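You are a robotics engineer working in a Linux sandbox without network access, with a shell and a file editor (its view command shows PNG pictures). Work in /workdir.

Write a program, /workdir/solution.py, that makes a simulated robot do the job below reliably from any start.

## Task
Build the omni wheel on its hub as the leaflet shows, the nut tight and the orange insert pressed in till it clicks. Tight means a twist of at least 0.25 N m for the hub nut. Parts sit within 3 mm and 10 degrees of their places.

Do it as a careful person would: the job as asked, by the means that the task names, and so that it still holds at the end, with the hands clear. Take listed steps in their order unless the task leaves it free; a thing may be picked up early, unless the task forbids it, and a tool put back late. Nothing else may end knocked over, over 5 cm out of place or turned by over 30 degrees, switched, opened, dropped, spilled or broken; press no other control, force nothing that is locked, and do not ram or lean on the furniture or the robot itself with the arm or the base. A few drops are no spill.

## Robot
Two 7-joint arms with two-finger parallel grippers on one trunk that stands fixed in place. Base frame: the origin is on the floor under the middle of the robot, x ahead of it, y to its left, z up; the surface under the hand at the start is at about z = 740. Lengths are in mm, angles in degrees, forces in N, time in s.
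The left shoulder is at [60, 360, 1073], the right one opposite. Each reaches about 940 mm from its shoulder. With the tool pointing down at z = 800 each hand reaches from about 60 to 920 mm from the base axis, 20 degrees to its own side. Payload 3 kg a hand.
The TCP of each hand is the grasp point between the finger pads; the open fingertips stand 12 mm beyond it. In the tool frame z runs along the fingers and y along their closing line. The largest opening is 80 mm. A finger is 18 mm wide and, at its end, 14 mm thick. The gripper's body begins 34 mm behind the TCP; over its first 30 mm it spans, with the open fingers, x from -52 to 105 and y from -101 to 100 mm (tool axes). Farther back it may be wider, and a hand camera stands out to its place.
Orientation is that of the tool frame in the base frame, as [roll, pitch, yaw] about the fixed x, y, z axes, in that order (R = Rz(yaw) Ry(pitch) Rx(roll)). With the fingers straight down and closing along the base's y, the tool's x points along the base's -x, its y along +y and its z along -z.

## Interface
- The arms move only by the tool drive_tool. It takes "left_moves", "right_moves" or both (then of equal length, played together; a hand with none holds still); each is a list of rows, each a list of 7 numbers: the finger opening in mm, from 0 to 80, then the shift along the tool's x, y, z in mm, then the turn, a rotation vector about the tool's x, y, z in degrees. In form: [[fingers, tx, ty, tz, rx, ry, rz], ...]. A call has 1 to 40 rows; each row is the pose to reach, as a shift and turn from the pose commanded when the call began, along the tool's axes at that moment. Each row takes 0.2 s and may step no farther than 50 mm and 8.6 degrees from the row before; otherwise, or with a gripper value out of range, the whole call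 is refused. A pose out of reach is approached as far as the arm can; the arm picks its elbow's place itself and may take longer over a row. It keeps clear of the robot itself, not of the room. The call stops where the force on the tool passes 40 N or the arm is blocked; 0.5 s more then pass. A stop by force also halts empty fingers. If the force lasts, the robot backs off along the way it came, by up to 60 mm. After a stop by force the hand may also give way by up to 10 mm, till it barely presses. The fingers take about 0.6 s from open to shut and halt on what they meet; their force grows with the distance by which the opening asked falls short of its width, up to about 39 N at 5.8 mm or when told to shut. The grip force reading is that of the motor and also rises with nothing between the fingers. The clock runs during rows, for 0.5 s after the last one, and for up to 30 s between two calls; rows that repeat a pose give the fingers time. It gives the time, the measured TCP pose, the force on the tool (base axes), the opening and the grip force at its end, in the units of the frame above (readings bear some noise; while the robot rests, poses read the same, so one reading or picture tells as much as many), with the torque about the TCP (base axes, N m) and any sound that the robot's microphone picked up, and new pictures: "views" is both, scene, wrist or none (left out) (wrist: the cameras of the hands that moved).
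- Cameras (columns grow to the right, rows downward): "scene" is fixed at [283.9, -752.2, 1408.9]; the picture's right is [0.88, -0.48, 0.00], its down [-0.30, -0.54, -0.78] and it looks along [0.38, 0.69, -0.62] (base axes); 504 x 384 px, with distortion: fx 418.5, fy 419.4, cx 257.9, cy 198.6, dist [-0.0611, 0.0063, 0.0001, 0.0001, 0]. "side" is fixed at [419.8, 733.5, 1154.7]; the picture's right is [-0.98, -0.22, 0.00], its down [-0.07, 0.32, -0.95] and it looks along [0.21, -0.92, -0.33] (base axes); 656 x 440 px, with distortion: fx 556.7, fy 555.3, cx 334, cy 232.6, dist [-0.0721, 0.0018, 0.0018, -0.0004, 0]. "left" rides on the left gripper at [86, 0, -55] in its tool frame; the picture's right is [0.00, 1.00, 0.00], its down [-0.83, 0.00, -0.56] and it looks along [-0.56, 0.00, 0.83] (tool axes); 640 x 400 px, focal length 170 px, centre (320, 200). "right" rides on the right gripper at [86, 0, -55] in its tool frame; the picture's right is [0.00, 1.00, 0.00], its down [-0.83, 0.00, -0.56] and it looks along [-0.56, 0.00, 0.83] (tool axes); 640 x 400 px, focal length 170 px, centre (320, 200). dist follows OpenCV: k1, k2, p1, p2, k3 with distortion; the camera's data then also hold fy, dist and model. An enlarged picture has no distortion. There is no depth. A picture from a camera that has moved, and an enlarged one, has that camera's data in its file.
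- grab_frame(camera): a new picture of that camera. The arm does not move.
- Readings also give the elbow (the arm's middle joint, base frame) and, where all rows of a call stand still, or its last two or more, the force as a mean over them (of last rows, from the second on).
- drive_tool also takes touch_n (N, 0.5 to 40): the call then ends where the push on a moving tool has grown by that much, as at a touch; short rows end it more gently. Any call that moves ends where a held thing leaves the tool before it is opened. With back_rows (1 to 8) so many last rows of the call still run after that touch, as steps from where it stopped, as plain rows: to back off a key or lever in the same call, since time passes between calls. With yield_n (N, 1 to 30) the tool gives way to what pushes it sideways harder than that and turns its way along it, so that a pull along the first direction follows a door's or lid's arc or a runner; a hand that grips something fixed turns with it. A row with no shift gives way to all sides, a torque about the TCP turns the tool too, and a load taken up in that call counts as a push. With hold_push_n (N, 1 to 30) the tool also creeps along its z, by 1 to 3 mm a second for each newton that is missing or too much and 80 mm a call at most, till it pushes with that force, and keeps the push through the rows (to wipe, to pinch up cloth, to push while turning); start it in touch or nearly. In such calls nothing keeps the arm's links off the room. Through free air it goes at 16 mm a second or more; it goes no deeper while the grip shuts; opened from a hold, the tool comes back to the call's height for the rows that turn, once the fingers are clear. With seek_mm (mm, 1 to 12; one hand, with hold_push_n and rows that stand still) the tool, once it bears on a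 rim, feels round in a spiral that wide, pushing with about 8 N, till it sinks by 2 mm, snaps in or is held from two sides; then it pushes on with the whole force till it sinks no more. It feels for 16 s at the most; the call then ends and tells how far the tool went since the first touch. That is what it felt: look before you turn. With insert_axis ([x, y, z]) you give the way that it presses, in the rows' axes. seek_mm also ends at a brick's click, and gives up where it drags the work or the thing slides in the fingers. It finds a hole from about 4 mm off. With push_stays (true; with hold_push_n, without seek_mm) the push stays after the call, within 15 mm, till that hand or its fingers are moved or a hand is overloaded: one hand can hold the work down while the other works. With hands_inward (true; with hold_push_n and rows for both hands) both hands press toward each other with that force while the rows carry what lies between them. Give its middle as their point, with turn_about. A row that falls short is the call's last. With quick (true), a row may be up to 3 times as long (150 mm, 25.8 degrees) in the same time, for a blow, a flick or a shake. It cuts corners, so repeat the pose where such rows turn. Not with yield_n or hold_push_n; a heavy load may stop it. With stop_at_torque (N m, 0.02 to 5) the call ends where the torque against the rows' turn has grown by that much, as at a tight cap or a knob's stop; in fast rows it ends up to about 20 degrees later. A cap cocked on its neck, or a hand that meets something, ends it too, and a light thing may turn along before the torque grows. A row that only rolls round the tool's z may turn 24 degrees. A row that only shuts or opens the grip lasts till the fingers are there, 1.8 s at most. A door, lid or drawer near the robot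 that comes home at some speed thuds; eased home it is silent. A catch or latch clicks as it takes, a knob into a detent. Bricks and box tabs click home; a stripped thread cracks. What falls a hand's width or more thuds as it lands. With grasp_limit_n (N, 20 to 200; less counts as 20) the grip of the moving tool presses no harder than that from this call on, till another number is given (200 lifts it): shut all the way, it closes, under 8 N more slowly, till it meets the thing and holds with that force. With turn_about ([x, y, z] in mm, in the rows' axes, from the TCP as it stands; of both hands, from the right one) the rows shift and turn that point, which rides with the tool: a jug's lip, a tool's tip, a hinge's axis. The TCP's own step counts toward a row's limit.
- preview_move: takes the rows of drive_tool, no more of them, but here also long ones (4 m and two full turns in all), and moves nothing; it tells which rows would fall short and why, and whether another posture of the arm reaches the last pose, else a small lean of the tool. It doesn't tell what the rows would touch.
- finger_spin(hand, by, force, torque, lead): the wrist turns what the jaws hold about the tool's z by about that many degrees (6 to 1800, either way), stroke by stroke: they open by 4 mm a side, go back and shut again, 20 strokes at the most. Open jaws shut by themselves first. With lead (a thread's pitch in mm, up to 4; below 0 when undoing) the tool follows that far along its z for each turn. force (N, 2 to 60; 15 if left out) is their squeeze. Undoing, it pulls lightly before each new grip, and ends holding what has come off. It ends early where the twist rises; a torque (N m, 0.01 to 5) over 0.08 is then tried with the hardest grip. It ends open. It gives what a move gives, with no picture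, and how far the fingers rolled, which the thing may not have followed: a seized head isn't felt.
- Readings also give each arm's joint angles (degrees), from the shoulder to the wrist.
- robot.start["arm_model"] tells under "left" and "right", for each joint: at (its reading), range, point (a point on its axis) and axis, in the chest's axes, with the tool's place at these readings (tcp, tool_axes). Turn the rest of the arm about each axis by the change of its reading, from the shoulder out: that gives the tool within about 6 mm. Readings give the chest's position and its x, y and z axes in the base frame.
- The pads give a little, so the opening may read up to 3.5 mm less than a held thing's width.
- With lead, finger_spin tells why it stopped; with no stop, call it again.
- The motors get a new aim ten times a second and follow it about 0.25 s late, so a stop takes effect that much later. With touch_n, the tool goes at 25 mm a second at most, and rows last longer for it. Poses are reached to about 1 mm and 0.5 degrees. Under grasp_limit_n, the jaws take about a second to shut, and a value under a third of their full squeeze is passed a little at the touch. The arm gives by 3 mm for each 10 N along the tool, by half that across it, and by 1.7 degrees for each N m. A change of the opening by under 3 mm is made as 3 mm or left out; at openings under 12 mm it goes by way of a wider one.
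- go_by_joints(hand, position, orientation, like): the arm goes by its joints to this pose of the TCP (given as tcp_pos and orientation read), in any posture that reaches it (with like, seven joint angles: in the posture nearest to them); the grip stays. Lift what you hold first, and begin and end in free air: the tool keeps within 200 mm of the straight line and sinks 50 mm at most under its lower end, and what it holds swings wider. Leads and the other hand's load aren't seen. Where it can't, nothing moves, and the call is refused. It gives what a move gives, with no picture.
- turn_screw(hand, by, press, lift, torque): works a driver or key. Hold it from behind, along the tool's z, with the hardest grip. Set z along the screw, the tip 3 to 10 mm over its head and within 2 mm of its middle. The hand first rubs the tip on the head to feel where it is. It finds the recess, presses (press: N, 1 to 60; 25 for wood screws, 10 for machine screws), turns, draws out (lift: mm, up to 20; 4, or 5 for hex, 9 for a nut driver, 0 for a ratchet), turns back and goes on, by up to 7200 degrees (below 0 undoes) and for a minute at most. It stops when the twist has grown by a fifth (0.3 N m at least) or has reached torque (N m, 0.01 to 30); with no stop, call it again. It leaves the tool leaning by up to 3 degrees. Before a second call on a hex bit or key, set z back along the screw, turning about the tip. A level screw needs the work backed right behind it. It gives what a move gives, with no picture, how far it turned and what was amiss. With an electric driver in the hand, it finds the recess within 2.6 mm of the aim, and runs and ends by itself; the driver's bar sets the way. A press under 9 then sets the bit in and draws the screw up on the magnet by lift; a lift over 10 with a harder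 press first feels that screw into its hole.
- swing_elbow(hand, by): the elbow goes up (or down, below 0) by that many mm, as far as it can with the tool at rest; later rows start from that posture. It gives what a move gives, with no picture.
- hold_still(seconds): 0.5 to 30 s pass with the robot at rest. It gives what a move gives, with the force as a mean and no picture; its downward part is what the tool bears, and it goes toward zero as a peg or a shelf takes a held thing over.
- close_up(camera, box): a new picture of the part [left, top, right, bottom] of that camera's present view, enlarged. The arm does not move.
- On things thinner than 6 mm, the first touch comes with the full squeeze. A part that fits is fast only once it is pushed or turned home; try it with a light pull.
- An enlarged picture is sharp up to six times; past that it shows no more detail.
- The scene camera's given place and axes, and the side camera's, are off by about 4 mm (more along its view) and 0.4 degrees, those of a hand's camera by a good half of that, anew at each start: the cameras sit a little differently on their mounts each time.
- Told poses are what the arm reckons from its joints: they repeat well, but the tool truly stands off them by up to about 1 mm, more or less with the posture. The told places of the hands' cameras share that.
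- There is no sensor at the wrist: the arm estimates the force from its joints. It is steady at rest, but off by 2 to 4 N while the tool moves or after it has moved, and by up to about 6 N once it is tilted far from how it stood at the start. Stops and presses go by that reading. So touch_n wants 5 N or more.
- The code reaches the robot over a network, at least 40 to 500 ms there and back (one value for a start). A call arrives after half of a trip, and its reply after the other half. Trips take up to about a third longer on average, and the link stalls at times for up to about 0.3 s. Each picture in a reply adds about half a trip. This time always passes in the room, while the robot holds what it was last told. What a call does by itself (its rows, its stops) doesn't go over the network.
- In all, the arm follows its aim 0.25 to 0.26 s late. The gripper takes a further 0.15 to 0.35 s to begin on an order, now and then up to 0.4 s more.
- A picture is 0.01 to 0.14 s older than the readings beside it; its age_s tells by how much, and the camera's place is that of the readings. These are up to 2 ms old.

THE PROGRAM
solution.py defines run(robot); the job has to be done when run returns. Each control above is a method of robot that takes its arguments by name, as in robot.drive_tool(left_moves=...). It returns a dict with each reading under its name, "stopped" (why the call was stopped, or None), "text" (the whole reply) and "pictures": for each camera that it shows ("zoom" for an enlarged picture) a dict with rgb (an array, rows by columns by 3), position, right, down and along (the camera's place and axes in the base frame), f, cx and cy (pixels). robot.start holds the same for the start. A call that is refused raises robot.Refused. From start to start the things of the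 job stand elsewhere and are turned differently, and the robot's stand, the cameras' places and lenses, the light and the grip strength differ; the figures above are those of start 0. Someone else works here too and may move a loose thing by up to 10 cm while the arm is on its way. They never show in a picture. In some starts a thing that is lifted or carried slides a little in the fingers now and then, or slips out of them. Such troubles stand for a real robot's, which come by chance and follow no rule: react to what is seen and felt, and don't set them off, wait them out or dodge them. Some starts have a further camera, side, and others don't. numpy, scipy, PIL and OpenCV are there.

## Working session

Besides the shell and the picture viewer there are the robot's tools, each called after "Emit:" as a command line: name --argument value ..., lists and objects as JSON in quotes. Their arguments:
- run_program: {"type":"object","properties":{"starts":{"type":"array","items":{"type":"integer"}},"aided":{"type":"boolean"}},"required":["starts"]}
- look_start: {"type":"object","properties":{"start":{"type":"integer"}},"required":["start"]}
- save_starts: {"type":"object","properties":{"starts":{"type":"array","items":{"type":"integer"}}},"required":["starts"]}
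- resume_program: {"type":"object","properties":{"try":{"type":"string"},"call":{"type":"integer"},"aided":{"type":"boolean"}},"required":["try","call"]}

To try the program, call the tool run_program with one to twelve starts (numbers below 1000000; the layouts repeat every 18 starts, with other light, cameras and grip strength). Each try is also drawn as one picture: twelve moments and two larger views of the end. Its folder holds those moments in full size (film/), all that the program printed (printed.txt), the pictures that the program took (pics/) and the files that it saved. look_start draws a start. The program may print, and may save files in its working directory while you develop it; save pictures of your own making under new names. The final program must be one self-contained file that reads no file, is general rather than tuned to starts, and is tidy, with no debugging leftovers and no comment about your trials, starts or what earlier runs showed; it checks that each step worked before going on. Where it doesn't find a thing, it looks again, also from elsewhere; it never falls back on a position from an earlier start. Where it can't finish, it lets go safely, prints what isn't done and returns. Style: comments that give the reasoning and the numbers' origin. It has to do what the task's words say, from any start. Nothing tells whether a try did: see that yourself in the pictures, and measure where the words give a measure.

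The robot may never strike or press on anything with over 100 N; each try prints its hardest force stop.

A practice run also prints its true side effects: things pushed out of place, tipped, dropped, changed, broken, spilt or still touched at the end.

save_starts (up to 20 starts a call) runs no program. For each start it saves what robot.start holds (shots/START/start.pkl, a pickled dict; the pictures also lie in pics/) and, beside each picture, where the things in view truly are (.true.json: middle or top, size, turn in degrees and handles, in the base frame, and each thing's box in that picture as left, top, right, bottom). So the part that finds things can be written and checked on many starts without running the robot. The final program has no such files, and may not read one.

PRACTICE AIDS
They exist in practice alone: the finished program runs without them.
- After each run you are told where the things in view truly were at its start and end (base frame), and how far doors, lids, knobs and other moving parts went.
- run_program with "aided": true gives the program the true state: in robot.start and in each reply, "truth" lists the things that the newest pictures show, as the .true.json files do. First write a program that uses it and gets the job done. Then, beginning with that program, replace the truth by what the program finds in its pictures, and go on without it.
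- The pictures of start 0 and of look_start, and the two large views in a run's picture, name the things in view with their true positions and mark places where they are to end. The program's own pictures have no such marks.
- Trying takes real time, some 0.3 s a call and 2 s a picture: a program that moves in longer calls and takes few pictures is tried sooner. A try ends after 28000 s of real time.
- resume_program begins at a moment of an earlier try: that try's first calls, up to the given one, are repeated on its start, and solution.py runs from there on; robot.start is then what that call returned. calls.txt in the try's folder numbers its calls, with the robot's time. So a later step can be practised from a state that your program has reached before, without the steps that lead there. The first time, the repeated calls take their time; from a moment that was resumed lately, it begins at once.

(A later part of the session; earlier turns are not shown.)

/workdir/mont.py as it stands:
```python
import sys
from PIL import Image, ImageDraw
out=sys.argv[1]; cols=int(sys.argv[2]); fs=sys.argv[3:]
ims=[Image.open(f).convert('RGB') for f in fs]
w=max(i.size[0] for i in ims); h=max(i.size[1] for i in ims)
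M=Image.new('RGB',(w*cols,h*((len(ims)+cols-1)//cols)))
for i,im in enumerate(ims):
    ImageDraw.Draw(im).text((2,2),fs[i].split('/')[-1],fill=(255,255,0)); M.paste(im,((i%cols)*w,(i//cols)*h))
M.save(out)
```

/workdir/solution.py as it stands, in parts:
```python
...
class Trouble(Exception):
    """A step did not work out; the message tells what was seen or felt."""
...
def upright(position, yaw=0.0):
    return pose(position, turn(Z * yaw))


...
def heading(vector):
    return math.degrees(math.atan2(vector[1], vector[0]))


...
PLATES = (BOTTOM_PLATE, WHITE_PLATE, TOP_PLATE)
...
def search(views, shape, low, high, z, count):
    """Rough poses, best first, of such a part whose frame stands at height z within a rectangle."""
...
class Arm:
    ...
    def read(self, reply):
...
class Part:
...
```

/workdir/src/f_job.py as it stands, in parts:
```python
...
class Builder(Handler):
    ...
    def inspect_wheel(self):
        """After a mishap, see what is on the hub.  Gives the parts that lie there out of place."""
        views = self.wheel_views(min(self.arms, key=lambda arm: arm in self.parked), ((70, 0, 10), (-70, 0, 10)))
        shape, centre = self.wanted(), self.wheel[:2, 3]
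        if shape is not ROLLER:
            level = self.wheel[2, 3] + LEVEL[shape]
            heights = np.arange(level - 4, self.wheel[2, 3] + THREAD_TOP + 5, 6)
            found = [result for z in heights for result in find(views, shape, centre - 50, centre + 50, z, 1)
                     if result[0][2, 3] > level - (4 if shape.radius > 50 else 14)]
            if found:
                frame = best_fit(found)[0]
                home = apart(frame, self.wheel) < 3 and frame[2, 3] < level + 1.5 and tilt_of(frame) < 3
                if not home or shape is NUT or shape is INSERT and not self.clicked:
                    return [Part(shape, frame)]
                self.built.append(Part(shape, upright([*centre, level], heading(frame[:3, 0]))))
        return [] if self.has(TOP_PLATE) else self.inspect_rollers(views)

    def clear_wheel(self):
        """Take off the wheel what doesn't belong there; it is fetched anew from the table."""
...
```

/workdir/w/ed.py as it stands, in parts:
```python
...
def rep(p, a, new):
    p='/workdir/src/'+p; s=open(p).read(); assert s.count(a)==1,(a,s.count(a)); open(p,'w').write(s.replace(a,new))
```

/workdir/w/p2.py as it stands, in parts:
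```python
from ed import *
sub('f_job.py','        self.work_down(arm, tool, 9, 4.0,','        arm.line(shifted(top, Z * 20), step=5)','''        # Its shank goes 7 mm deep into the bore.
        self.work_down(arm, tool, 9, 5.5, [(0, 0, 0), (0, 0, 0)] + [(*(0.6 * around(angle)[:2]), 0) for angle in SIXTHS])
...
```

```bash
cd /workdir; for s in 10 4; do echo == $s; grep -E "DROP|PICK (white|top)|find top plate \[\(|TROUBLE|OUTD|survey|set down|40 N" runs/039_start$s/log.txt | awk '/DROP/{p=1} p' | cut -c1-170 | head -34; done; grep -B6 -A4 -E "passed|over 40|40 N" runs/039_start4/log.txt | cut -c1-220 | head -30
```

```text
== 10
[ 343  742.0] DROP top plate 36 -63
[ 344  744.0] TROUBLE the top plate slipped from the fingers
[ 372  799.9] survey 2 leaflet 904.1391511179538
[ 403  880.1]    find top plate [([774, -46, 788], 0.59)]
[ 403  880.1] survey 3 leaflet 904.1391511179538
[ 403  880.1] TROUBLE no loose roller is in sight
[ 429  948.8] survey 3 leaflet 904.1391511179538
[ 434  975.8] TROUBLE no grip takes a roller to the wheel
[ 460 1035.3]    find top plate [([773, -46, 788], 0.6)]
[ 460 1035.3] survey 3 leaflet 904.1391511179538
[ 461 1035.3] PICK top plate right c3.5 w52 o64 [773.49 -46.16 788.03] h32.6 t52.8 -> [520.   -72.   740.06] lean [38.39  0.57] [  6.73 -25.11] yaw -21 15
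[ 471 1076.7] set down [ 515.3  -214.98  740.06] h-0.0 t0.0
[ 503 1147.0]    find top plate [([515, -215, 740], 0.84)]
[ 503 1147.0] survey 3 leaflet 904.1391511179538
[ 506 1163.2] PICK top plate left c0.0 w52 o64 [ 514.8  -214.71  740.19] h-0.1 t0.0 -> [740.39   9.56 795.36] lean [ 0. -0.] [ 0. -0.] yaw -0 30
[ 513 1181.8] DROP top plate 35 -135
[ 514 1183.6] TROUBLE the top plate slipped from the fingers
[ 542 1239.2]    find top plate [([669, -40, 776], 0.79)]
[ 542 1239.2] survey 3 leaflet 904.1391511179538
[ 543 1239.2] PICK top plate right c0.0 w52 o64 [669.19 -39.95 775.57] h-2.4 t36.5 -> [520.   -72.   740.06] lean [ 20.28 -30.34] [ 0. -0.] yaw 3 0
[ 550 1269.1] TROUBLE the top plate slipped from the fingers
[ 579 1327.1]    find top plate [([611, -73, 748], 0.84)]
[ 579 1327.1] survey 3 leaflet 904.1391511179538
[ 587 1360.2] PICK top plate left c0.1 w52 o64 [610.58 -73.25 747.97] h-0.1 t5.6 -> [740.39   9.56 795.36] lean [-4.46 -3.46] [ 0. -0.] yaw -0 30
[ 643 1560.9] OUTDATED
== 4
[ 358  627.6] DROP top plate 44 -69
[ 359  629.2] TROUBLE the top plate slipped from the fingers
[ 388  679.4]    find top plate [([735, -5, 740], 0.69)]
[ 388  679.4]    find top plate [([735, -5, 740], 0.69)]
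[ 388  679.4] survey 3 leaflet 852.3557168038501
[ 397  723.1] PICK top plate right c0.2 w52 o64 [734.64  -4.78 739.98] h24.8 t0.0 -> [689.62 109.43 795.21] lean [ 5.63 -2.07] [ 5.78 -1.6 ] yaw 70 75
[ 404  737.2] DROP top plate 34 -69
[ 405  739.0] TROUBLE the top plate slipped from the fingers
[ 433  787.5]    find top plate [([768, 6, 740], 0.76)]
[ 433  787.5] survey 3 leaflet 852.3557168038501
[ 441  810.6] PICK top plate left c0.8 w52 o64 [767.83   6.02 739.91] h43.8 t0.0 -> [689.62 109.43 795.21] lean [-1.67 -5.76] [ 2.96 -5.22] yaw 164 -150
[  56  127.2]    from [734.7 136.3 797.5]
[  57  129.9]    lowered by 11.7 f5: [735.2 136.1 785.9]
[  60  133.2]    fit roller 1.00 [733.72 135.7  770.42] h120.2 t0.2 d[-0.29 -0.58  0.66][-0.    0.06  0.19]
[  61  133.2] PICK roller left c1.2 w30 o37.0 [555.81  56.39 749.91] h42.6 t0.0 -> [644.83 135.25 773.91] lean [ 0. -0.] [-2.   -3.47] yaw -47 -30
[  63  139.4]    fit roller 1.00 [555.69  56.58 749.47] h43.0 t0.2 d[ 0.04  0.22 -0.44][ 0.   -0.21  0.41]
[  65  142.8]    aligned [-0.14 -0.26 -0.73][-0.2   0.   -0.33]
[  67  146.4]    ! drive_tool stopped in row 1 (left hand): the force on the tool passed its limit at 40 N (the readings are from after the stop); the commanded pose is now the measured one None [-2.2, -0.7, -0.2] [0.3, 
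[  67  146.4]    got w28.8 held [ 0.73  0.   15.43]
[  69  149.0]    fit roller 0.90 [643.   134.47 795.88] h-120.1 t3.8 d[ 2.19 -0.85  0.27][-0.    0.1  -0.07]
[  69  149.0]    held [ 1.58 -2.19 15.15] [-0.08  0.08 90.07]
[  70  149.0]    fit bottom plate 0.83 [688.27 109.2  773.  ] h30.0 t0.1 d[-1.28  0.47 -0.21][ 0.02 -0.05 -0.08]
```

```bash
cd /workdir && for r in 039_start4 037_start139; do n=$(grep -m1 "passed its limit" runs/$r/log.txt | sed -E 's/^\[ *([0-9]+).*/\1/'); grep -B4 -A3 -m1 "passed its limit" runs/$r/log.txt | cut -c1-150; awk -v a=$((n-2)) -v b=$((n+1)) '$1>=a && $1<=b' runs/$r/joints.txt | sed -E 's/\[[-0-9., ]{35,}\], //' | cut -c1-170; echo; done; grep -H "passed its limit" runs/0[23]*/log.txt | grep -v TROUBLE | cut -c1-60; grep -H "passed its limit" -A1 runs/0[23]*/log.txt | grep -c "got w"
```

```text
[  60  133.2]    fit roller 1.00 [733.72 135.7  770.42] h120.2 t0.2 d[-0.29 -0.58  0.66][-0.    0.06  0.19]
[  61  133.2] PICK roller left c1.2 w30 o37.0 [555.81  56.39 749.91] h42.6 t0.0 -> [644.83 135.25 773.91] lean [ 0. -0.] [-2.   -3.47] yaw -47 -30
[  63  139.4]    fit roller 1.00 [555.69  56.58 749.47] h43.0 t0.2 d[ 0.04  0.22 -0.44][ 0.   -0.21  0.41]
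[  65  142.8]    aligned [-0.14 -0.26 -0.73][-0.2   0.   -0.33]
[  67  146.4]    ! drive_tool stopped in row 1 (left hand): the force on the tool passed its limit at 40 N (the readings are from after the stop); the
[  67  146.4]    got w28.8 held [ 0.73  0.   15.43]
[  69  149.0]    fit roller 0.90 [643.   134.47 795.88] h-120.1 t3.8 d[ 2.19 -0.85  0.27][-0.    0.1  -0.07]
[  69  149.0]    held [ 1.58 -2.19 15.15] [-0.08  0.08 90.07]
65 drive_tool 142.8 ([555.6, 56.3, 781.6], [179.8, 0.0, 133.3], 37.7, 0.0, [-0.5, 0.6, 0.2])
66 drive_tool 145.0 ([556.4, 56.5, 764.6], [179.8, 0.0, 132.8], 37.7, 0.1, [-0.3, -1.5, 0.0])
67 drive_tool 146.4 ([555.6, 55.5, 764.9], [-179.9, 0.0, 132.8], 28.8, 38.7, [-2.2, -0.7, -0.2])
68 drive_tool 149.0 ([644.6, 136.1, 811.1], [-179.9, 3.8, 150.0], 28.8, 39.1, [-2.4, 0.7, 0.7])

[ 250  481.5] OUTDATED
[ 251  481.5] PICK roller left c5.7 w30 o37.0 [820.88  65.12 749.52] h98.1 t0.0 -> [639.33  60.24 795.77] lean [  1.7  -11.88] [ 0. -0.] yaw -172 0
[ 253  485.2]    fit roller 1.00 [820.61  65.12 749.31] h98.1 t0.0 d[ 0.03  0.27 -0.21][-0.   -0.05 -0.08]
[ 255  489.0]    aligned [-0.1  -0.2   0.41][-0.05  0.3   0.25]
[ 257  492.9]    ! drive_tool stopped in row 1 (left hand): the force on the tool passed its limit at 40 N (the readings are from after the stop); the
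[ 257  492.9]    got w28.8 held [-0.35  0.   16.16]
[ 260  501.4]    fit roller 0.93 [644.89  58.26 817.44] h-89.7 t0.3 d[0.68 4.66 0.07][ 0.   -0.09  0.11]
[ 260  501.4]    held [-5.01 -0.68 16.09] [ 0.07 -0.07 89.89]
255 drive_tool 489.0 ([814.1, 64.4, 779.6], [180.0, -12.3, 7.8], 37.8, 0.1, [-1.4, 1.2, 0.3])
256 drive_tool 491.4 ([817.6, 65.0, 764.1], [179.9, -11.8, 8.2], 37.8, 0.0, [-1.8, 2.3, 1.2])
257 drive_tool 492.9 ([817.6, 65.2, 765.2], [179.9, -11.8, 8.2], 28.8, 39.2, [-1.2, 2.6, 0.7])
258 drive_tool 498.7 ([681.8, 61.8, 866.0], [178.0, 1.9, 138.4], 28.8, 39.5, [-1.5, 0.0, 0.1])

runs/024_start11/log.txt:[ 283  460.5]    ! drive_tool stopp
runs/024_start11/log.txt:[ 326  518.5]    ! drive_tool stopp
runs/024_start15/log.txt:[ 426  748.6]    ! drive_tool stopp
runs/024_start15/log.txt:[ 433  756.8]    ! drive_tool stopp
runs/027_start11/log.txt:[  75  146.2]    ! drive_tool stopp
runs/030_start101/log.txt:[ 286  478.4]    ! drive_tool stop
runs/030_start105/log.txt:[ 220  366.0]    ! drive_tool stop
runs/030_start111/log.txt:[ 180  300.1]    ! drive_tool stop
runs/037_start139/log.txt:[ 257  492.9]    ! drive_tool stop
runs/039_start4/log.txt:[  67  146.4]    ! drive_tool stoppe
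7
```

```bash
cd /workdir && cat > /tmp/e6.py <<'EOF'
from ed import *
rep('f_job.py','''                self.built.append(Part(shape, upright([*centre, level], heading(frame[:3, 0]))))
''','''                self.built.append(Part(shape, upright([*centre, level], heading(frame[:3, 0]))))
            elif all(part.shape is not shape for part in self.loose):
                raise Trouble(f"the {shape.name} is not in sight, and may be hiding seats")
''')
rep('f_job.py','''            elif all(part.shape is not shape for part in self.loose):''','''            elif shape in PLATES and all(part.shape is not shape for part in self.loose):''')
EOF
PYTHONPATH=w python /tmp/e6.py && ./build.sh && cp -r src w/src_040 && awk 'length>120' solution.py; python -m pyflakes solution.py 2>&1 | head; python - <<'EOF'
import ast,re,collections
s=open('/workdir/solution.py').read(); t=ast.parse(s)
names=[n.name for n in ast.walk(t) if isinstance(n,(ast.FunctionDef,ast.ClassDef))]+[x.id for n in t.body if isinstance(n,ast.Assign) for g in n.targets for x in ast.walk(g) if isinstance(x,ast.Name)]
print([n for n in set(names) if len(re.findall(r'\b'+n+r'\b',s))<2])
print([l for l in s.splitlines() if re.search(r'open\(|pickle|truth|trial|earlier run|start \d|debug',l)])
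EOF
diff -u w/src_037/f_job.py src/f_job.py | grep '^[+-]'
```

```text
1714 solution.py
python3.13: No module named pyflakes
['run']
[]
--- w/src_037/f_job.py	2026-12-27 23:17:24.545020283 +0000
+++ src/f_job.py	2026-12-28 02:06:31.508553987 +0000
-        return [part for part in self.built if part.shape in (BOTTOM_PLATE, WHITE_PLATE, TOP_PLATE)][-1]
+        return [part for part in self.built if part.shape in PLATES][-1]
+    def find_loose(self, views, shape):
+        """The parts of this shape that lie on the table, on a tray or on a loose plate, best first."""
+        resting = self.table - shape.bottom
+        seated = [part.frame[:3, 3] for part in self.built if part.shape is shape]
+
+        def sought(rise, tilts):
+            found = find(views, shape, WORK_LOW, WORK_HIGH, resting + rise, 20 if shape is ROLLER else 3, tilts)
+            return [(frame, score) for frame, score in found
+                    if -6 < frame[2, 3] - resting < rise + 22 and apart(frame, self.wheel) > 35
+                    and all(np.linalg.norm(frame[:3, 3] - there) > 12 for there in seated)]
+
+        found = sought(2, [0 * Y])
+        # A plate that has slipped may lean, with an edge on the table, on the wheel's lower or upper rim or on the hub.
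+        for tilt in (19, 30, 48):
+            if shape in PLATES and not any(score > 0.7 for _, score in found):
+                found += sought(STAR_RADIUS * math.sin(math.radians(tilt)), tilt * around(np.arange(0, 360, 45)))
+        # Heights seen from so far up are good to 4 mm.  One under the table's top is raised to it, or no
+        # grip would seem to fit.
+        return [Part(shape, shifted(frame, Z * max(0.0, resting - frame[2, 3])))
+                for frame, _ in sorted(found, key=lambda result: -result[1])]
+
-        found = []
-        for shape in GRIPS:
-            if shape is ROLLER or not self.has(shape):
-                resting = self.table - shape.bottom
-                frames = find(views, shape, WORK_LOW, WORK_HIGH, resting + 2, 20 if shape is ROLLER else 3)
-                # A loose part lies on the table, a tray or a loose plate.  Heights seen from so far up are
-                # good to 4 mm; one under the table's top is raised to it, or no grip would seem to fit.
-                found += [Part(shape, shifted(frame, Z * max(0.0, resting - frame[2, 3]))) for frame, _ in frames
-                          if -6 < frame[2, 3] - resting < 24 and apart(frame, self.wheel) > 35
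-                          and not any(np.linalg.norm(frame[:3, 3] - part.frame[:3, 3]) < 12 for part in self.built)]
+        found = [part for shape in GRIPS if self.wanting(shape) for part in self.find_loose(views, shape)]
-        found = find(views, ROLLER, centre - 66, centre + 66, level + 8, 9, (0, -25, 25))
+        found = find(views, ROLLER, centre - 66, centre + 66, level + 8, 9, (0 * Y, -25 * Y, 25 * Y))
+            elif shape in PLATES and all(part.shape is not shape for part in self.loose):
+                raise Trouble(f"the {shape.name} is not in sight, and may be hiding seats")
-    def take_stock(self):
-        self.free_hands()
-        strays = self.inspect_wheel() if self.built and self.wanted() else []
-        self.survey()
+    def clear_wheel(self):
+        """Take off the wheel what doesn't belong there; it is fetched anew from the table."""
+        for part in list(self.loose):   # first a plate that leans on the wheel, since it hides seats
+            if part.shape in PLATES and apart(part.frame, self.wheel) < 2 * STAR_RADIUS and not self.move_aside(part):
+                raise Trouble(f"no grip takes the {part.shape.name} off the wheel")
+        count = len(self.built)
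+        strays = self.inspect_wheel()
+        if len(self.built) != count:
+            self.survey()
-        for part in strays:     # it is in the way, and is fetched anew from the table
+        for part in strays:
+
+    def take_stock(self):
+        begun = bool(self.built)
+        self.free_hands()
+        self.survey()
+        if begun and self.wanted():
+            self.clear_wheel()
```

Emit:
run_program --starts '[148,149,150,151,152,153,154,155,156,157,158,159]'

```text
start 148: the program ran to its end; ended at 980 s after 497 calls; force stops 0; side effects: none; picture: runs/040_start148/film.png
truly, at the start (base frame, mm): white middle plate middle [757.0, 275.0, 755.0], turned -92.0 degrees; blue top plate middle [773.0, -113.0, 749.0], turned -98.0 degrees; red roller middle [790.0, 393.0, 750.0], turned -161.0 degrees; red roller middle [661.0, 299.0, 758.0], turned -164.0 degrees; red roller middle [533.0, 368.0, 750.0], turned 43.0 degrees; red roller middle [523.0, 434.0, 750.0], turned -53.0 degrees; red roller middle [688.0, 399.0, 750.0], turned -98.0 degrees; red roller middle [457.0, 112.0, 750.0], turned 127.0 degrees; red roller middle [550.0, -251.0, 750.0], turned 25.0 degrees; red roller middle [490.0, -26.0, 750.0], turned 97.0 degrees; red roller middle [432.0, -64.0, 750.0], turned -141.0 degrees; red roller middle [817.0, 93.0, 750.0], turned 147.0 degrees; red roller middle [661.0, -9.0, 758.0], turned 7.0 degrees; red roller middle [557.0, 58.0, 750.0], turned -47.0 degrees; hub nut middle [542.0, 132.0, 745.0], turned 87.0 degrees; orange hub insert middle [483.0, 222.0, 749.0], turned 175.0 degrees
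truly, at the end (base frame, mm): white middle plate middle [690.0, 110.0, 788.0], turned -90.0 degrees; blue top plate middle [690.0, 110.0, 804.0], turned -90.0 degrees; red roller middle [716.0, 65.0, 792.0], turned 120.0 degrees; red roller middle [645.0, 84.0, 770.0], turned -150.0 degrees; red roller middle [638.0, 110.0, 792.0], turned 0.0 degrees; red roller middle [716.0, 155.0, 792.0], turned -120.0 degrees; red roller middle [735.0, 84.0, 770.0], turned 150.0 degrees; red roller middle [691.0, 162.0, 770.0], turned 90.0 degrees; red roller middle [742.0, 110.0, 792.0], turned 0.0 degrees; red roller middle [690.0, 58.0, 770.0], turned 90.0 degrees; red roller middle [664.0, 65.0, 792.0], turned -120.0 degrees; red roller middle [664.0, 155.0, 792.0], turned 120.0 degrees; red roller middle [736.0, 136.0, 770.0], turned 30.0 degrees; red roller middle [645.0, 136.0, 770.0], turned -30.0 degrees; hub nut middle [690.0, 110.0, 818.0], turned 88.0 degrees; orange hub insert middle [690.0, 110.0, 825.0], turned 150.0 degrees
Looking again, since the fingers closed to 0.0 mm on the insert
The wheel is built.

start 149: the program ran to its end; ended at 821 s after 501 calls; force stops 0; side effects: none; picture: runs/040_start149/film.png
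truly, at the start (base frame, mm): white middle plate middle [765.0, 207.0, 755.0], turned -84.0 degrees; blue top plate middle [750.0, -206.0, 749.0], turned -93.0 degrees; red roller middle [407.0, 173.0, 750.0], turned 53.0 degrees; red roller middle [630.0, 152.0, 758.0], turned 97.0 degrees; red roller middle [796.0, 50.0, 750.0], turned 56.0 degrees; red roller middle [632.0, 318.0, 750.0], turned 102.0 degrees; red roller middle [494.0, 165.0, 750.0], turned 164.0 degrees; red roller middle [490.0, -81.0, 750.0], turned -124.0 degrees; red roller middle [561.0, -9.0, 750.0], turned 172.0 degrees; red roller middle [548.0, -313.0, 750.0], turned 123.0 degrees; red roller middle [492.0, -260.0, 750.0], turned -20.0 degrees; red roller middle [485.0, 55.0, 750.0], turned -41.0 degrees; red roller middle [542.0, -173.0, 750.0], turned -102.0 degrees; red roller middle [442.0, 113.0, 750.0], turned 94.0 degrees; hub nut middle [479.0, -154.0, 745.0], turned 96.0 degrees; orange hub insert middle [799.0, -27.0, 749.0], turned 29.0 degrees
truly, at the end (base frame, mm): white middle plate middle [690.0, 10.0, 788.0], turned -90.0 degrees; blue top plate middle [690.0, 10.0, 804.0], turned -90.0 degrees; red roller middle [638.0, 10.0, 792.0], turned 0.0 degrees; red roller middle [689.0, 62.0, 770.0], turned 90.0 degrees; red roller middle [664.0, -35.0, 792.0], turned 60.0 degrees; red roller middle [716.0, 55.0, 792.0], turned 60.0 degrees; red roller middle [735.0, -15.0, 770.0], turned 150.0 degrees; red roller middle [735.0, 37.0, 770.0], turned -150.0 degrees; red roller middle [645.0, 36.0, 770.0], turned 150.0 degrees; red roller middle [716.0, -35.0, 792.0], turned 120.0 degrees; red roller middle [742.0, 11.0, 792.0], turned 0.0 degrees; red roller middle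 [646.0, -16.0, 770.0], turned 30.0 degrees; red roller middle [691.0, -42.0, 770.0], turned -90.0 degrees; red roller middle [664.0, 55.0, 792.0], turned 120.0 degrees; hub nut middle [690.0, 10.0, 818.0], turned 99.0 degrees; orange hub insert middle [690.0, 10.0, 825.0], turned 32.0 degrees
Looking again, since the insert slipped from the fingers
The wheel is built.

start 150: the program ran to its end; ended at 734 s after 397 calls; force stops 0; side effects: none; picture: runs/040_start150/film.png
truly, at the start (base frame, mm): white middle plate middle [794.0, 227.0, 755.0], turned -89.0 degrees; blue top plate middle [765.0, -202.0, 749.0], turned -122.0 degrees; red roller middle [431.0, 55.0, 750.0], turned 10.0 degrees; red roller middle [798.0, -73.0, 750.0], turned 98.0 degrees; red roller middle [454.0, -45.0, 750.0], turned 68.0 degrees; red roller middle [645.0, 325.0, 750.0], turned -85.0 degrees; red roller middle [411.0, 155.0, 750.0], turned 12.0 degrees; red roller middle [701.0, 222.0, 750.0], turned 168.0 degrees; red roller middle [523.0, -50.0, 750.0], turned -179.0 degrees; red roller middle [644.0, -262.0, 750.0], turned 114.0 degrees; red roller middle [580.0, -6.0, 750.0], turned 21.0 degrees; red roller middle [638.0, -320.0, 750.0], turned 73.0 degrees; red roller middle [482.0, 93.0, 750.0], turned 174.0 degrees; red roller middle [482.0, -139.0, 750.0], turned 29.0 degrees; hub nut middle [596.0, 66.0, 745.0], turned -117.0 degrees; orange hub insert middle [480.0, 188.0, 749.0], turned -9.0 degrees
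truly, at the end (base frame, mm): white middle plate middle [690.0, 10.0, 788.0], turned -91.0 degrees; blue top plate middle [690.0, 10.0, 804.0], turned -91.0 degrees; red roller middle [638.0, 11.0, 792.0], turned -1.0 degrees; red roller middle [665.0, 56.0, 792.0], turned -61.0 degrees; red roller middle [689.0, -42.0, 770.0], turned 89.0 degrees; red roller middle [717.0, 55.0, 792.0], turned -121.0 degrees; red roller middle [664.0, -34.0, 792.0], turned 59.0 degrees; red roller middle [645.0, 37.0, 770.0], turned 149.0 degrees; red roller middle [736.0, 36.0, 770.0], turned -151.0 degrees; red roller middle [716.0, -35.0, 792.0], turned 120.0 degrees; red roller middle [645.0, -15.0, 770.0], turned 29.0 degrees; red roller middle [742.0, 10.0, 792.0], turned 179.0 degrees; red roller middle [690.0, 63.0, 770.0], turned -91.0 degrees; red roller middle [735.0, -16.0, 770.0], turned 149.0 degrees; hub nut middle [690.0, 10.0, 818.0], turned -73.0 degrees; orange hub insert middle [690.0, 10.0, 825.0], turned -30.0 degrees
The wheel is built.

start 151: the program ran to its end; ended at 958 s after 450 calls; force stops 1, the hardest at 40 N; side effects: none; picture: runs/040_start151/film.png
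truly, at the start (base frame, mm): white middle plate middle [773.0, 132.0, 755.0], turned 107.0 degrees; blue top plate middle [787.0, -402.0, 749.0], turned -1.0 degrees; red roller middle [461.0, 67.0, 750.0], turned -3.0 degrees; red roller middle [818.0, -68.0, 750.0], turned 98.0 degrees; red roller middle [719.0, -235.0, 750.0], turned -100.0 degrees; red roller middle [564.0, 213.0, 750.0], turned -171.0 degrees; red roller middle [518.0, 151.0, 750.0], turned 141.0 degrees; red roller middle [498.0, -58.0, 750.0], turned 115.0 degrees; red roller middle [459.0, -110.0, 750.0], turned 109.0 degrees; red roller middle [446.0, -43.0, 750.0], turned 165.0 degrees; red roller middle [542.0, -148.0, 750.0], turned -65.0 degrees; red roller middle [588.0, -422.0, 750.0], turned -11.0 degrees; red roller middle [827.0, -196.0, 750.0], turned 76.0 degrees; red roller middle [509.0, -263.0, 750.0], turned 169.0 degrees; hub nut middle [573.0, -44.0, 745.0], turned -113.0 degrees; orange hub insert middle [808.0, -130.0, 749.0], turned -153.0 degrees
truly, at the end (base frame, mm): white middle plate middle [690.0, -90.0, 788.0], turned 90.0 degrees; blue top plate middle [690.0, -90.0, 804.0], turned 30.0 degrees; red roller middle [638.0, -91.0, 792.0], turned 0.0 degrees; red roller middle [665.0, -136.0, 792.0], turned 60.0 degrees; red roller middle [691.0, -142.0, 770.0], turned -89.0 degrees; red roller middle [716.0, -45.0, 792.0], turned -119.0 degrees; red roller middle [664.0, -46.0, 792.0], turned 120.0 degrees; red roller middle [736.0, -115.0, 770.0], turned 150.0 degrees; red roller middle [645.0, -117.0, 770.0], turned 31.0 degrees; red roller middle [689.0, -38.0, 770.0], turned -89.0 degrees; red roller middle [645.0, -65.0, 770.0], turned -29.0 degrees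; red roller middle [742.0, -89.0, 792.0], turned 0.0 degrees; red roller middle [717.0, -135.0, 792.0], turned 120.0 degrees; red roller middle [735.0, -63.0, 770.0], turned -150.0 degrees; hub nut middle [690.0, -90.0, 818.0], turned -113.0 degrees; orange hub insert middle [690.0, -90.0, 825.0], turned 149.0 degrees
The wheel is built.

start 152: the program ran to its end; ended at 958 s after 500 calls; force stops 0; side effects: none; picture: runs/040_start152/film.png
truly, at the start (base frame, mm): white middle plate middle [769.0, 56.0, 755.0], turned -85.0 degrees; blue top plate middle [773.0, -254.0, 749.0], turned -106.0 degrees; red roller middle [433.0, -44.0, 750.0], turned 108.0 degrees; red roller middle [518.0, 16.0, 750.0], turned 69.0 degrees; red roller middle [529.0, -230.0, 750.0], turned 49.0 degrees; red roller middle [460.0, 35.0, 750.0], turned -18.0 degrees; red roller middle [511.0, 173.0, 750.0], turned -164.0 degrees; red roller middle [657.0, 172.0, 753.0], turned 3.0 degrees; red roller middle [479.0, -337.0, 750.0], turned -11.0 degrees; red roller middle [827.0, -50.0, 750.0], turned -7.0 degrees; red roller middle [566.0, -391.0, 750.0], turned -20.0 degrees; red roller middle [580.0, -115.0, 750.0], turned -6.0 degrees; red roller middle [423.0, -134.0, 750.0], turned 134.0 degrees; red roller middle [761.0, -385.0, 750.0], turned 162.0 degrees; hub nut middle [517.0, -116.0, 745.0], turned -63.0 degrees; orange hub insert middle [503.0, -234.0, 749.0], turned 65.0 degrees
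truly, at the end (base frame, mm): white middle plate middle [691.0, -90.0, 788.0], turned -90.0 degrees; blue top plate middle [691.0, -90.0, 804.0], turned -90.0 degrees; red roller middle [645.0, -116.0, 770.0], turned -150.0 degrees; red roller middle [690.0, -37.0, 770.0], turned 90.0 degrees; red roller middle [716.0, -44.0, 792.0], turned 60.0 degrees; red roller middle [735.0, -116.0, 770.0], turned -30.0 degrees; red roller middle [638.0, -90.0, 792.0], turned 180.0 degrees; red roller middle [665.0, -45.0, 792.0], turned -60.0 degrees; red roller middle [743.0, -89.0, 792.0], turned 0.0 degrees; red roller middle [717.0, -134.0, 792.0], turned -60.0 degrees; red roller middle [665.0, -135.0, 792.0], turned 61.0 degrees; red roller middle [645.0, -64.0, 770.0], turned -30.0 degrees; red roller middle [690.0, -142.0, 770.0], turned 90.0 degrees; red roller middle [735.0, -63.0, 770.0], turned -150.0 degrees; hub nut middle [690.0, -90.0, 818.0], turned -62.0 degrees; orange hub insert middle [690.0, -90.0, 825.0], turned 91.0 degrees
Looking again, since the white plate slipped from the fingers
The wheel is built.

start 153: the program ran to its end; ended at 917 s after 432 calls; force stops 0; side effects: none; picture: runs/040_start153/film.png
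truly, at the start (base frame, mm): white middle plate middle [778.0, 190.0, 755.0], turned -14.0 degrees; blue top plate middle [788.0, -276.0, 749.0], turned -180.0 degrees; red roller middle [460.0, 50.0, 750.0], turned -125.0 degrees; red roller middle [531.0, 247.0, 750.0], turned -158.0 degrees; red roller middle [457.0, 141.0, 750.0], turned -162.0 degrees; red roller middle [517.0, -39.0, 750.0], turned -61.0 degrees; red roller middle [564.0, 340.0, 750.0], turned -43.0 degrees; red roller middle [715.0, 299.0, 750.0], turned 87.0 degrees; red roller middle [661.0, -261.0, 750.0], turned 137.0 degrees; red roller middle [624.0, -325.0, 750.0], turned -85.0 degrees; red roller middle [514.0, -145.0, 750.0], turned -158.0 degrees; red roller middle [534.0, 123.0, 750.0], turned -113.0 degrees; red roller middle [478.0, -231.0, 750.0], turned 141.0 degrees; red roller middle [585.0, -32.0, 750.0], turned -29.0 degrees; hub nut middle [554.0, 50.0, 745.0], turned 151.0 degrees; orange hub insert middle [827.0, -27.0, 749.0], turned 99.0 degrees
truly, at the end (base frame, mm): white middle plate middle [690.0, 10.0, 788.0], turned -30.0 degrees; blue top plate middle [690.0, 10.0, 804.0], turned -150.0 degrees; red roller middle [735.0, -16.0, 770.0], turned -30.0 degrees; red roller middle [716.0, -35.0, 792.0], turned 120.0 degrees; red roller middle [691.0, 63.0, 770.0], turned -90.0 degrees; red roller middle [691.0, -42.0, 770.0], turned -90.0 degrees; red roller middle [664.0, 55.0, 792.0], turned -60.0 degrees; red roller middle [716.0, 56.0, 792.0], turned 60.0 degrees; red roller middle [638.0, 10.0, 792.0], turned -180.0 degrees; red roller middle [664.0, -35.0, 792.0], turned -120.0 degrees; red roller middle [735.0, 37.0, 770.0], turned -150.0 degrees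; red roller middle [645.0, -16.0, 770.0], turned -150.0 degrees; red roller middle [742.0, 10.0, 792.0], turned 180.0 degrees; red roller middle [645.0, 37.0, 770.0], turned -30.0 degrees; hub nut middle [690.0, 10.0, 818.0], turned 155.0 degrees; orange hub insert middle [690.0, 10.0, 825.0], turned 148.0 degrees
The wheel is built.

start 154: the program ran to its end; ended at 933 s after 526 calls; force stops 0; side effects: none; picture: runs/040_start154/film.png
truly, at the start (base frame, mm): white middle plate middle [828.0, 172.0, 755.0], turned -11.0 degrees; blue top plate middle [824.0, -153.0, 749.0], turned -108.0 degrees; red roller middle [535.0, 255.0, 750.0], turned -32.0 degrees; red roller middle [680.0, 334.0, 750.0], turned -83.0 degrees; red roller middle [838.0, 42.0, 750.0], turned 141.0 degrees; red roller middle [574.0, 152.0, 750.0], turned -108.0 degrees; red roller middle [535.0, -165.0, 750.0], turned 110.0 degrees; red roller middle [670.0, 215.0, 758.0], turned 112.0 degrees; red roller middle [522.0, -236.0, 750.0], turned -46.0 degrees; red roller middle [509.0, -61.0, 750.0], turned -4.0 degrees; red roller middle [713.0, -105.0, 758.0], turned 162.0 degrees; red roller middle [854.0, -18.0, 750.0], turned 73.0 degrees; red roller middle [737.0, -298.0, 750.0], turned 112.0 degrees; red roller middle [677.0, -289.0, 750.0], turned -142.0 degrees; hub nut middle [519.0, 15.0, 745.0], turned -147.0 degrees; orange hub insert middle [614.0, 84.0, 749.0], turned 81.0 degrees
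truly, at the end (base frame, mm): white middle plate middle [740.0, 10.0, 788.0], turned -30.0 degrees; blue top plate middle [740.0, 10.0, 804.0], turned -90.0 degrees; red roller middle [713.0, 55.0, 792.0], turned -59.0 degrees; red roller middle [792.0, 11.0, 792.0], turned -180.0 degrees; red roller middle [695.0, 36.0, 770.0], turned 150.0 degrees; red roller middle [695.0, -16.0, 770.0], turned 30.0 degrees; red roller middle [785.0, -15.0, 770.0], turned 150.0 degrees; red roller middle [739.0, 62.0, 770.0], turned 90.0 degrees; red roller middle [765.0, 56.0, 792.0], turned 61.0 degrees; red roller middle [740.0, -42.0, 770.0], turned -90.0 degrees; red roller middle [688.0, 10.0, 792.0], turned -179.0 degrees; red roller middle [785.0, 37.0, 770.0], turned 30.0 degrees; red roller middle [767.0, -35.0, 792.0], turned 121.0 degrees; red roller middle [714.0, -35.0, 792.0], turned -120.0 degrees; hub nut middle [740.0, 10.0, 818.0], turned -153.0 degrees; orange hub insert middle [740.0, 10.0, 825.0], turned 92.0 degrees
Looking again, since the roller is no longer where it was
The wheel is built.

start 155: the program ran to its end; ended at 770 s after 401 calls; force stops 0; side effects: none; picture: runs/040_start155/film.png
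truly, at the start (base frame, mm): white middle plate middle [753.0, 151.0, 755.0], turned -87.0 degrees; blue top plate middle [756.0, -227.0, 749.0], turned 4.0 degrees; red roller middle [761.0, 254.0, 750.0], turned -63.0 degrees; red roller middle [813.0, 29.0, 750.0], turned 133.0 degrees; red roller middle [793.0, -37.0, 750.0], turned 66.0 degrees; red roller middle [505.0, 145.0, 750.0], turned -64.0 degrees; red roller middle [553.0, -47.0, 750.0], turned -17.0 degrees; red roller middle [654.0, 313.0, 750.0], turned -107.0 degrees; red roller middle [419.0, -98.0, 750.0], turned -12.0 degrees; red roller middle [504.0, -248.0, 750.0], turned -33.0 degrees; red roller middle [461.0, -48.0, 750.0], turned 7.0 degrees; red roller middle [606.0, -189.0, 758.0], turned -62.0 degrees; red roller middle [514.0, -133.0, 750.0], turned 131.0 degrees; red roller middle [731.0, -334.0, 750.0], turned 54.0 degrees; hub nut middle [523.0, 57.0, 745.0], turned -33.0 degrees; orange hub insert middle [712.0, -93.0, 749.0], turned -90.0 degrees
truly, at the end (base frame, mm): white middle plate middle [690.0, 10.0, 788.0], turned -90.0 degrees; blue top plate middle [690.0, 10.0, 804.0], turned 30.0 degrees; red roller middle [689.0, 63.0, 770.0], turned -90.0 degrees; red roller middle [743.0, 11.0, 792.0], turned -180.0 degrees; red roller middle [663.0, 55.0, 792.0], turned 120.0 degrees; red roller middle [645.0, -16.0, 770.0], turned -150.0 degrees; red roller middle [736.0, -15.0, 770.0], turned -30.0 degrees; red roller middle [716.0, 56.0, 792.0], turned -120.0 degrees; red roller middle [639.0, 10.0, 792.0], turned 0.0 degrees; red roller middle [665.0, -35.0, 792.0], turned 60.0 degrees; red roller middle [735.0, 37.0, 770.0], turned 30.0 degrees; red roller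 middle [645.0, 36.0, 770.0], turned -29.0 degrees; red roller middle [691.0, -42.0, 770.0], turned 91.0 degrees; red roller middle [717.0, -34.0, 792.0], turned 120.0 degrees; hub nut middle [690.0, 10.0, 818.0], turned -39.0 degrees; orange hub insert middle [690.0, 10.0, 825.0], turned -89.0 degrees
The wheel is built.

start 156: the program ran to its end; ended at 837 s after 403 calls; force stops 0; side effects: none; picture: runs/040_start156/film.png
truly, at the start (base frame, mm): white middle plate middle [766.0, 252.0, 755.0], turned 30.0 degrees; blue top plate middle [780.0, -102.0, 749.0], turned -95.0 degrees; red roller middle [472.0, 105.0, 750.0], turned -27.0 degrees; red roller middle [470.0, 51.0, 750.0], turned 98.0 degrees; red roller middle [533.0, 53.0, 750.0], turned 2.0 degrees; red roller middle [526.0, 313.0, 750.0], turned -96.0 degrees; red roller middle [494.0, 172.0, 750.0], turned 116.0 degrees; red roller middle [625.0, 334.0, 750.0], turned -157.0 degrees; red roller middle [410.0, 161.0, 750.0], turned 21.0 degrees; red roller middle [581.0, 55.0, 750.0], turned -17.0 degrees; red roller middle [769.0, -219.0, 750.0], turned 77.0 degrees; red roller middle [530.0, -103.0, 750.0], turned 168.0 degrees; red roller middle [573.0, -260.0, 750.0], turned 51.0 degrees; red roller middle [493.0, -13.0, 750.0], turned -4.0 degrees; hub nut middle [823.0, 18.0, 745.0], turned -4.0 degrees; orange hub insert middle [647.0, -230.0, 749.0], turned 55.0 degrees
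truly, at the end (base frame, mm): white middle plate middle [691.0, 60.0, 788.0], turned 30.0 degrees; blue top plate middle [691.0, 60.0, 804.0], turned -90.0 degrees; red roller middle [735.0, 34.0, 770.0], turned -30.0 degrees; red roller middle [691.0, 112.0, 770.0], turned 90.0 degrees; red roller middle [735.0, 86.0, 770.0], turned 30.0 degrees; red roller middle [717.0, 104.0, 792.0], turned -120.0 degrees; red roller middle [690.0, 8.0, 770.0], turned 90.0 degrees; red roller middle [742.0, 60.0, 792.0], turned 180.0 degrees; red roller middle [665.0, 15.0, 792.0], turned 60.0 degrees; red roller middle [645.0, 86.0, 770.0], turned -30.0 degrees; red roller middle [716.0, 15.0, 792.0], turned 120.0 degrees; red roller middle [639.0, 60.0, 792.0], turned 180.0 degrees; red roller middle [665.0, 105.0, 792.0], turned -60.0 degrees; red roller middle [645.0, 34.0, 770.0], turned 30.0 degrees; hub nut middle [690.0, 60.0, 818.0], turned -68.0 degrees; orange hub insert middle [690.0, 60.0, 825.0], turned 93.0 degrees
The wheel is built.

start 157: the program ran to its end; ended at 758 s after 424 calls; force stops 0; side effects: none; picture: runs/040_start157/film.png
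truly, at the start (base frame, mm): white middle plate middle [784.0, 277.0, 755.0], turned -12.0 degrees; blue top plate middle [764.0, -161.0, 749.0], turned 87.0 degrees; red roller middle [633.0, 392.0, 750.0], turned 127.0 degrees; red roller middle [659.0, 186.0, 758.0], turned 96.0 degrees; red roller middle [478.0, 176.0, 750.0], turned -109.0 degrees; red roller middle [819.0, 66.0, 750.0], turned 8.0 degrees; red roller middle [522.0, 25.0, 750.0], turned 4.0 degrees; red roller middle [405.0, 235.0, 750.0], turned 110.0 degrees; red roller middle [445.0, -89.0, 750.0], turned 158.0 degrees; red roller middle [605.0, -232.0, 750.0], turned -135.0 degrees; red roller middle [588.0, -190.0, 750.0], turned 40.0 degrees; red roller middle [716.0, 169.0, 750.0], turned -64.0 degrees; red roller middle [544.0, -36.0, 750.0], turned -170.0 degrees; red roller middle [444.0, 58.0, 750.0], turned -11.0 degrees; hub nut middle [817.0, 153.0, 745.0], turned -180.0 degrees; orange hub insert middle [449.0, -32.0, 749.0], turned 96.0 degrees
truly, at the end (base frame, mm): white middle plate middle [690.0, 60.0, 788.0], turned -30.0 degrees; blue top plate middle [690.0, 60.0, 804.0], turned 90.0 degrees; red roller middle [716.0, 105.0, 792.0], turned 60.0 degrees; red roller middle [645.0, 86.0, 770.0], turned 150.0 degrees; red roller middle [690.0, 8.0, 770.0], turned -90.0 degrees; red roller middle [742.0, 60.0, 792.0], turned 0.0 degrees; red roller middle [735.0, 86.0, 770.0], turned 30.0 degrees; red roller middle [664.0, 105.0, 792.0], turned 120.0 degrees; red roller middle [638.0, 59.0, 792.0], turned -180.0 degrees; red roller middle [716.0, 15.0, 792.0], turned -60.0 degrees; red roller middle [664.0, 15.0, 792.0], turned 60.0 degrees; red roller middle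 [690.0, 112.0, 770.0], turned -90.0 degrees; red roller middle [645.0, 33.0, 770.0], turned -149.0 degrees; red roller middle [736.0, 34.0, 770.0], turned -30.0 degrees; hub nut middle [690.0, 60.0, 818.0], turned 175.0 degrees; orange hub insert middle [690.0, 60.0, 825.0], turned 92.0 degrees
The wheel is built.

start 158: the program ran to its end; ended at 743 s after 438 calls; force stops 0; side effects: none; picture: runs/040_start158/film.png
truly, at the start (base frame, mm): white middle plate middle [777.0, 349.0, 755.0], turned 74.0 degrees; blue top plate middle [776.0, -115.0, 749.0], turned -112.0 degrees; red roller middle [710.0, 213.0, 750.0], turned -92.0 degrees; red roller middle [567.0, 397.0, 750.0], turned 128.0 degrees; red roller middle [588.0, 153.0, 750.0], turned -82.0 degrees; red roller middle [554.0, 62.0, 750.0], turned 105.0 degrees; red roller middle [516.0, 294.0, 750.0], turned -55.0 degrees; red roller middle [833.0, 233.0, 750.0], turned -78.0 degrees; red roller middle [696.0, -236.0, 750.0], turned 134.0 degrees; red roller middle [418.0, -68.0, 750.0], turned -57.0 degrees; red roller middle [485.0, -42.0, 750.0], turned -124.0 degrees; red roller middle [523.0, 199.0, 750.0], turned -65.0 degrees; red roller middle [452.0, 78.0, 750.0], turned 82.0 degrees; red roller middle [558.0, -45.0, 750.0], turned 165.0 degrees; hub nut middle [797.0, 54.0, 745.0], turned 20.0 degrees; orange hub insert middle [800.0, 135.0, 749.0], turned -147.0 degrees
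truly, at the end (base frame, mm): white middle plate middle [690.0, 110.0, 788.0], turned 30.0 degrees; blue top plate middle [690.0, 111.0, 804.0], turned -90.0 degrees; red roller middle [690.0, 163.0, 770.0], turned -90.0 degrees; red roller middle [638.0, 110.0, 792.0], turned 180.0 degrees; red roller middle [645.0, 137.0, 770.0], turned -30.0 degrees; red roller middle [735.0, 137.0, 770.0], turned 30.0 degrees; red roller middle [716.0, 156.0, 792.0], turned -120.0 degrees; red roller middle [664.0, 156.0, 792.0], turned -60.0 degrees; red roller middle [717.0, 66.0, 792.0], turned 120.0 degrees; red roller middle [665.0, 65.0, 792.0], turned 60.0 degrees; red roller middle [742.0, 111.0, 792.0], turned 180.0 degrees; red roller middle [645.0, 84.0, 770.0], turned 30.0 degrees; red roller middle [736.0, 85.0, 770.0], turned -30.0 degrees; red roller middle [690.0, 58.0, 770.0], turned 90.0 degrees; hub nut middle [690.0, 110.0, 818.0], turned -5.0 degrees; orange hub insert middle [690.0, 110.0, 825.0], turned -150.0 degrees
The wheel is built.

start 159: the program ran to its end; ended at 809 s after 446 calls; force stops 0; side effects: none; picture: runs/040_start159/film.png
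truly, at the start (base frame, mm): white middle plate middle [764.0, 379.0, 755.0], turned 147.0 degrees; blue top plate middle [799.0, -116.0, 749.0], turned 179.0 degrees; red roller middle [494.0, 245.0, 750.0], turned -92.0 degrees; red roller middle [501.0, 203.0, 750.0], turned -99.0 degrees; red roller middle [754.0, 213.0, 750.0], turned -44.0 degrees; red roller middle [823.0, 190.0, 750.0], turned 180.0 degrees; red roller middle [793.0, 99.0, 750.0], turned -79.0 degrees; red roller middle [720.0, 221.0, 750.0], turned 146.0 degrees; red roller middle [675.0, -228.0, 750.0], turned -93.0 degrees; red roller middle [615.0, -205.0, 750.0], turned 20.0 degrees; red roller middle [529.0, 138.0, 750.0], turned -98.0 degrees; red roller middle [496.0, -37.0, 750.0], turned 98.0 degrees; red roller middle [738.0, 14.0, 750.0], turned -5.0 degrees; red roller middle [444.0, 188.0, 750.0], turned -11.0 degrees; hub nut middle [608.0, 148.0, 745.0], turned -143.0 degrees; orange hub insert middle [522.0, 52.0, 749.0], turned -28.0 degrees
truly, at the end (base frame, mm): white middle plate middle [690.0, 110.0, 788.0], turned 150.0 degrees; blue top plate middle [690.0, 110.0, 804.0], turned -150.0 degrees; red roller middle [735.0, 84.0, 770.0], turned 150.0 degrees; red roller middle [645.0, 84.0, 770.0], turned 30.0 degrees; red roller middle [716.0, 155.0, 792.0], turned -120.0 degrees; red roller middle [645.0, 136.0, 770.0], turned 150.0 degrees; red roller middle [690.0, 58.0, 770.0], turned -90.0 degrees; red roller middle [665.0, 156.0, 792.0], turned 120.0 degrees; red roller middle [716.0, 65.0, 792.0], turned -60.0 degrees; red roller middle [664.0, 65.0, 792.0], turned 60.0 degrees; red roller middle [690.0, 163.0, 770.0], turned -90.0 degrees; red roller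 middle [638.0, 111.0, 792.0], turned 180.0 degrees; red roller middle [735.0, 137.0, 770.0], turned 30.0 degrees; red roller middle [742.0, 110.0, 792.0], turned 0.0 degrees; hub nut middle [690.0, 110.0, 818.0], turned -144.0 degrees; orange hub insert middle [690.0, 110.0, 825.0], turned -29.0 degrees
The wheel is built.
```

View /workdir/runs/040_start149/film.png

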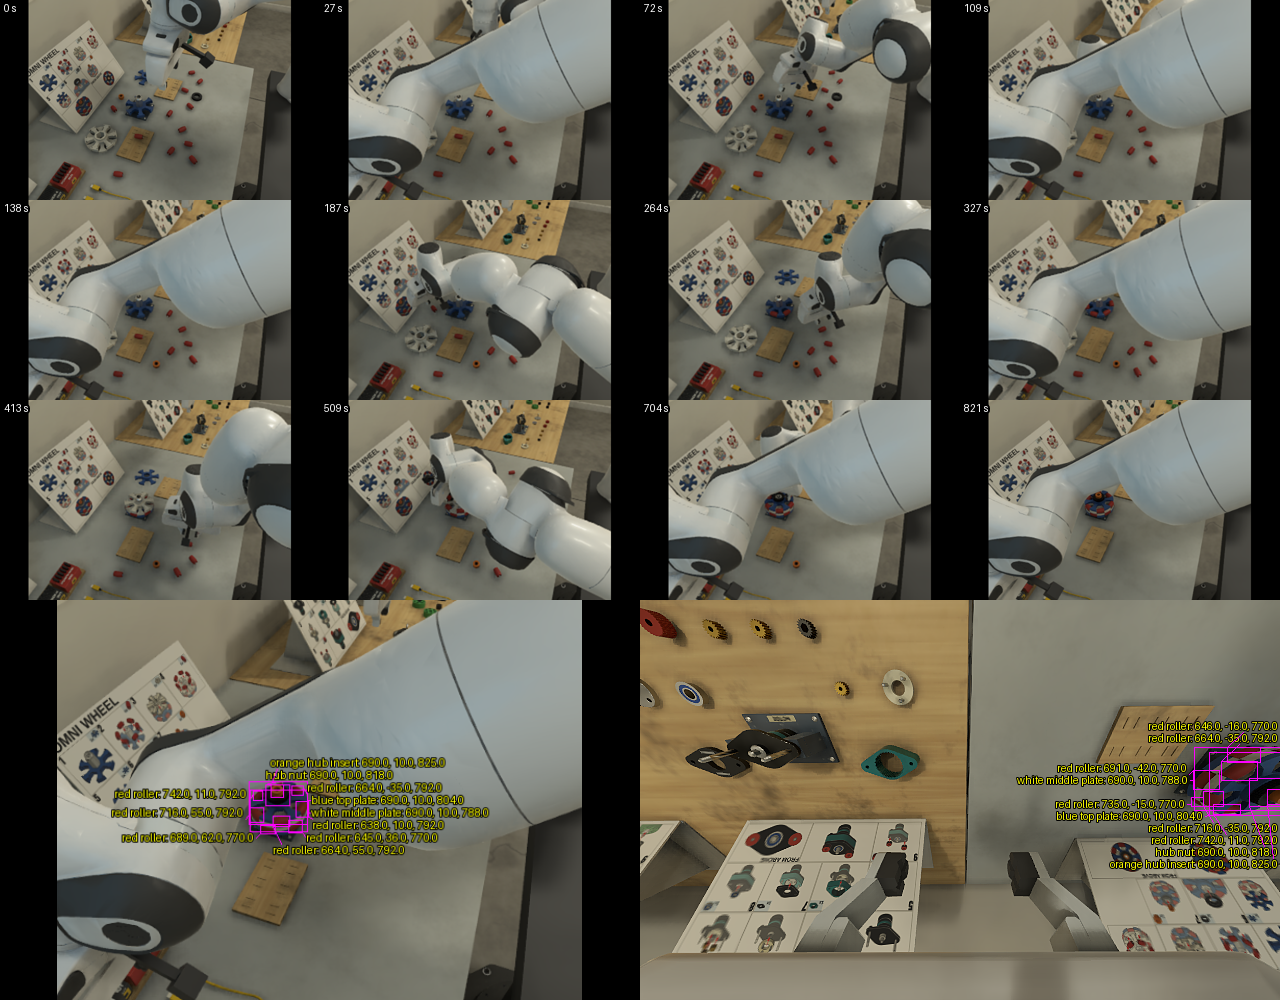

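```bash
cd /workdir && cmp solution.py runs/040_start159/solution.py && echo same; python mont.py w/m.png 4 $(for s in 148 149 150 151 152 153 154 155 156 157 158 159; do ls runs/040_start$s/pics/*zoom.png | sort -V | tail -1; done)
```

```text
same
```

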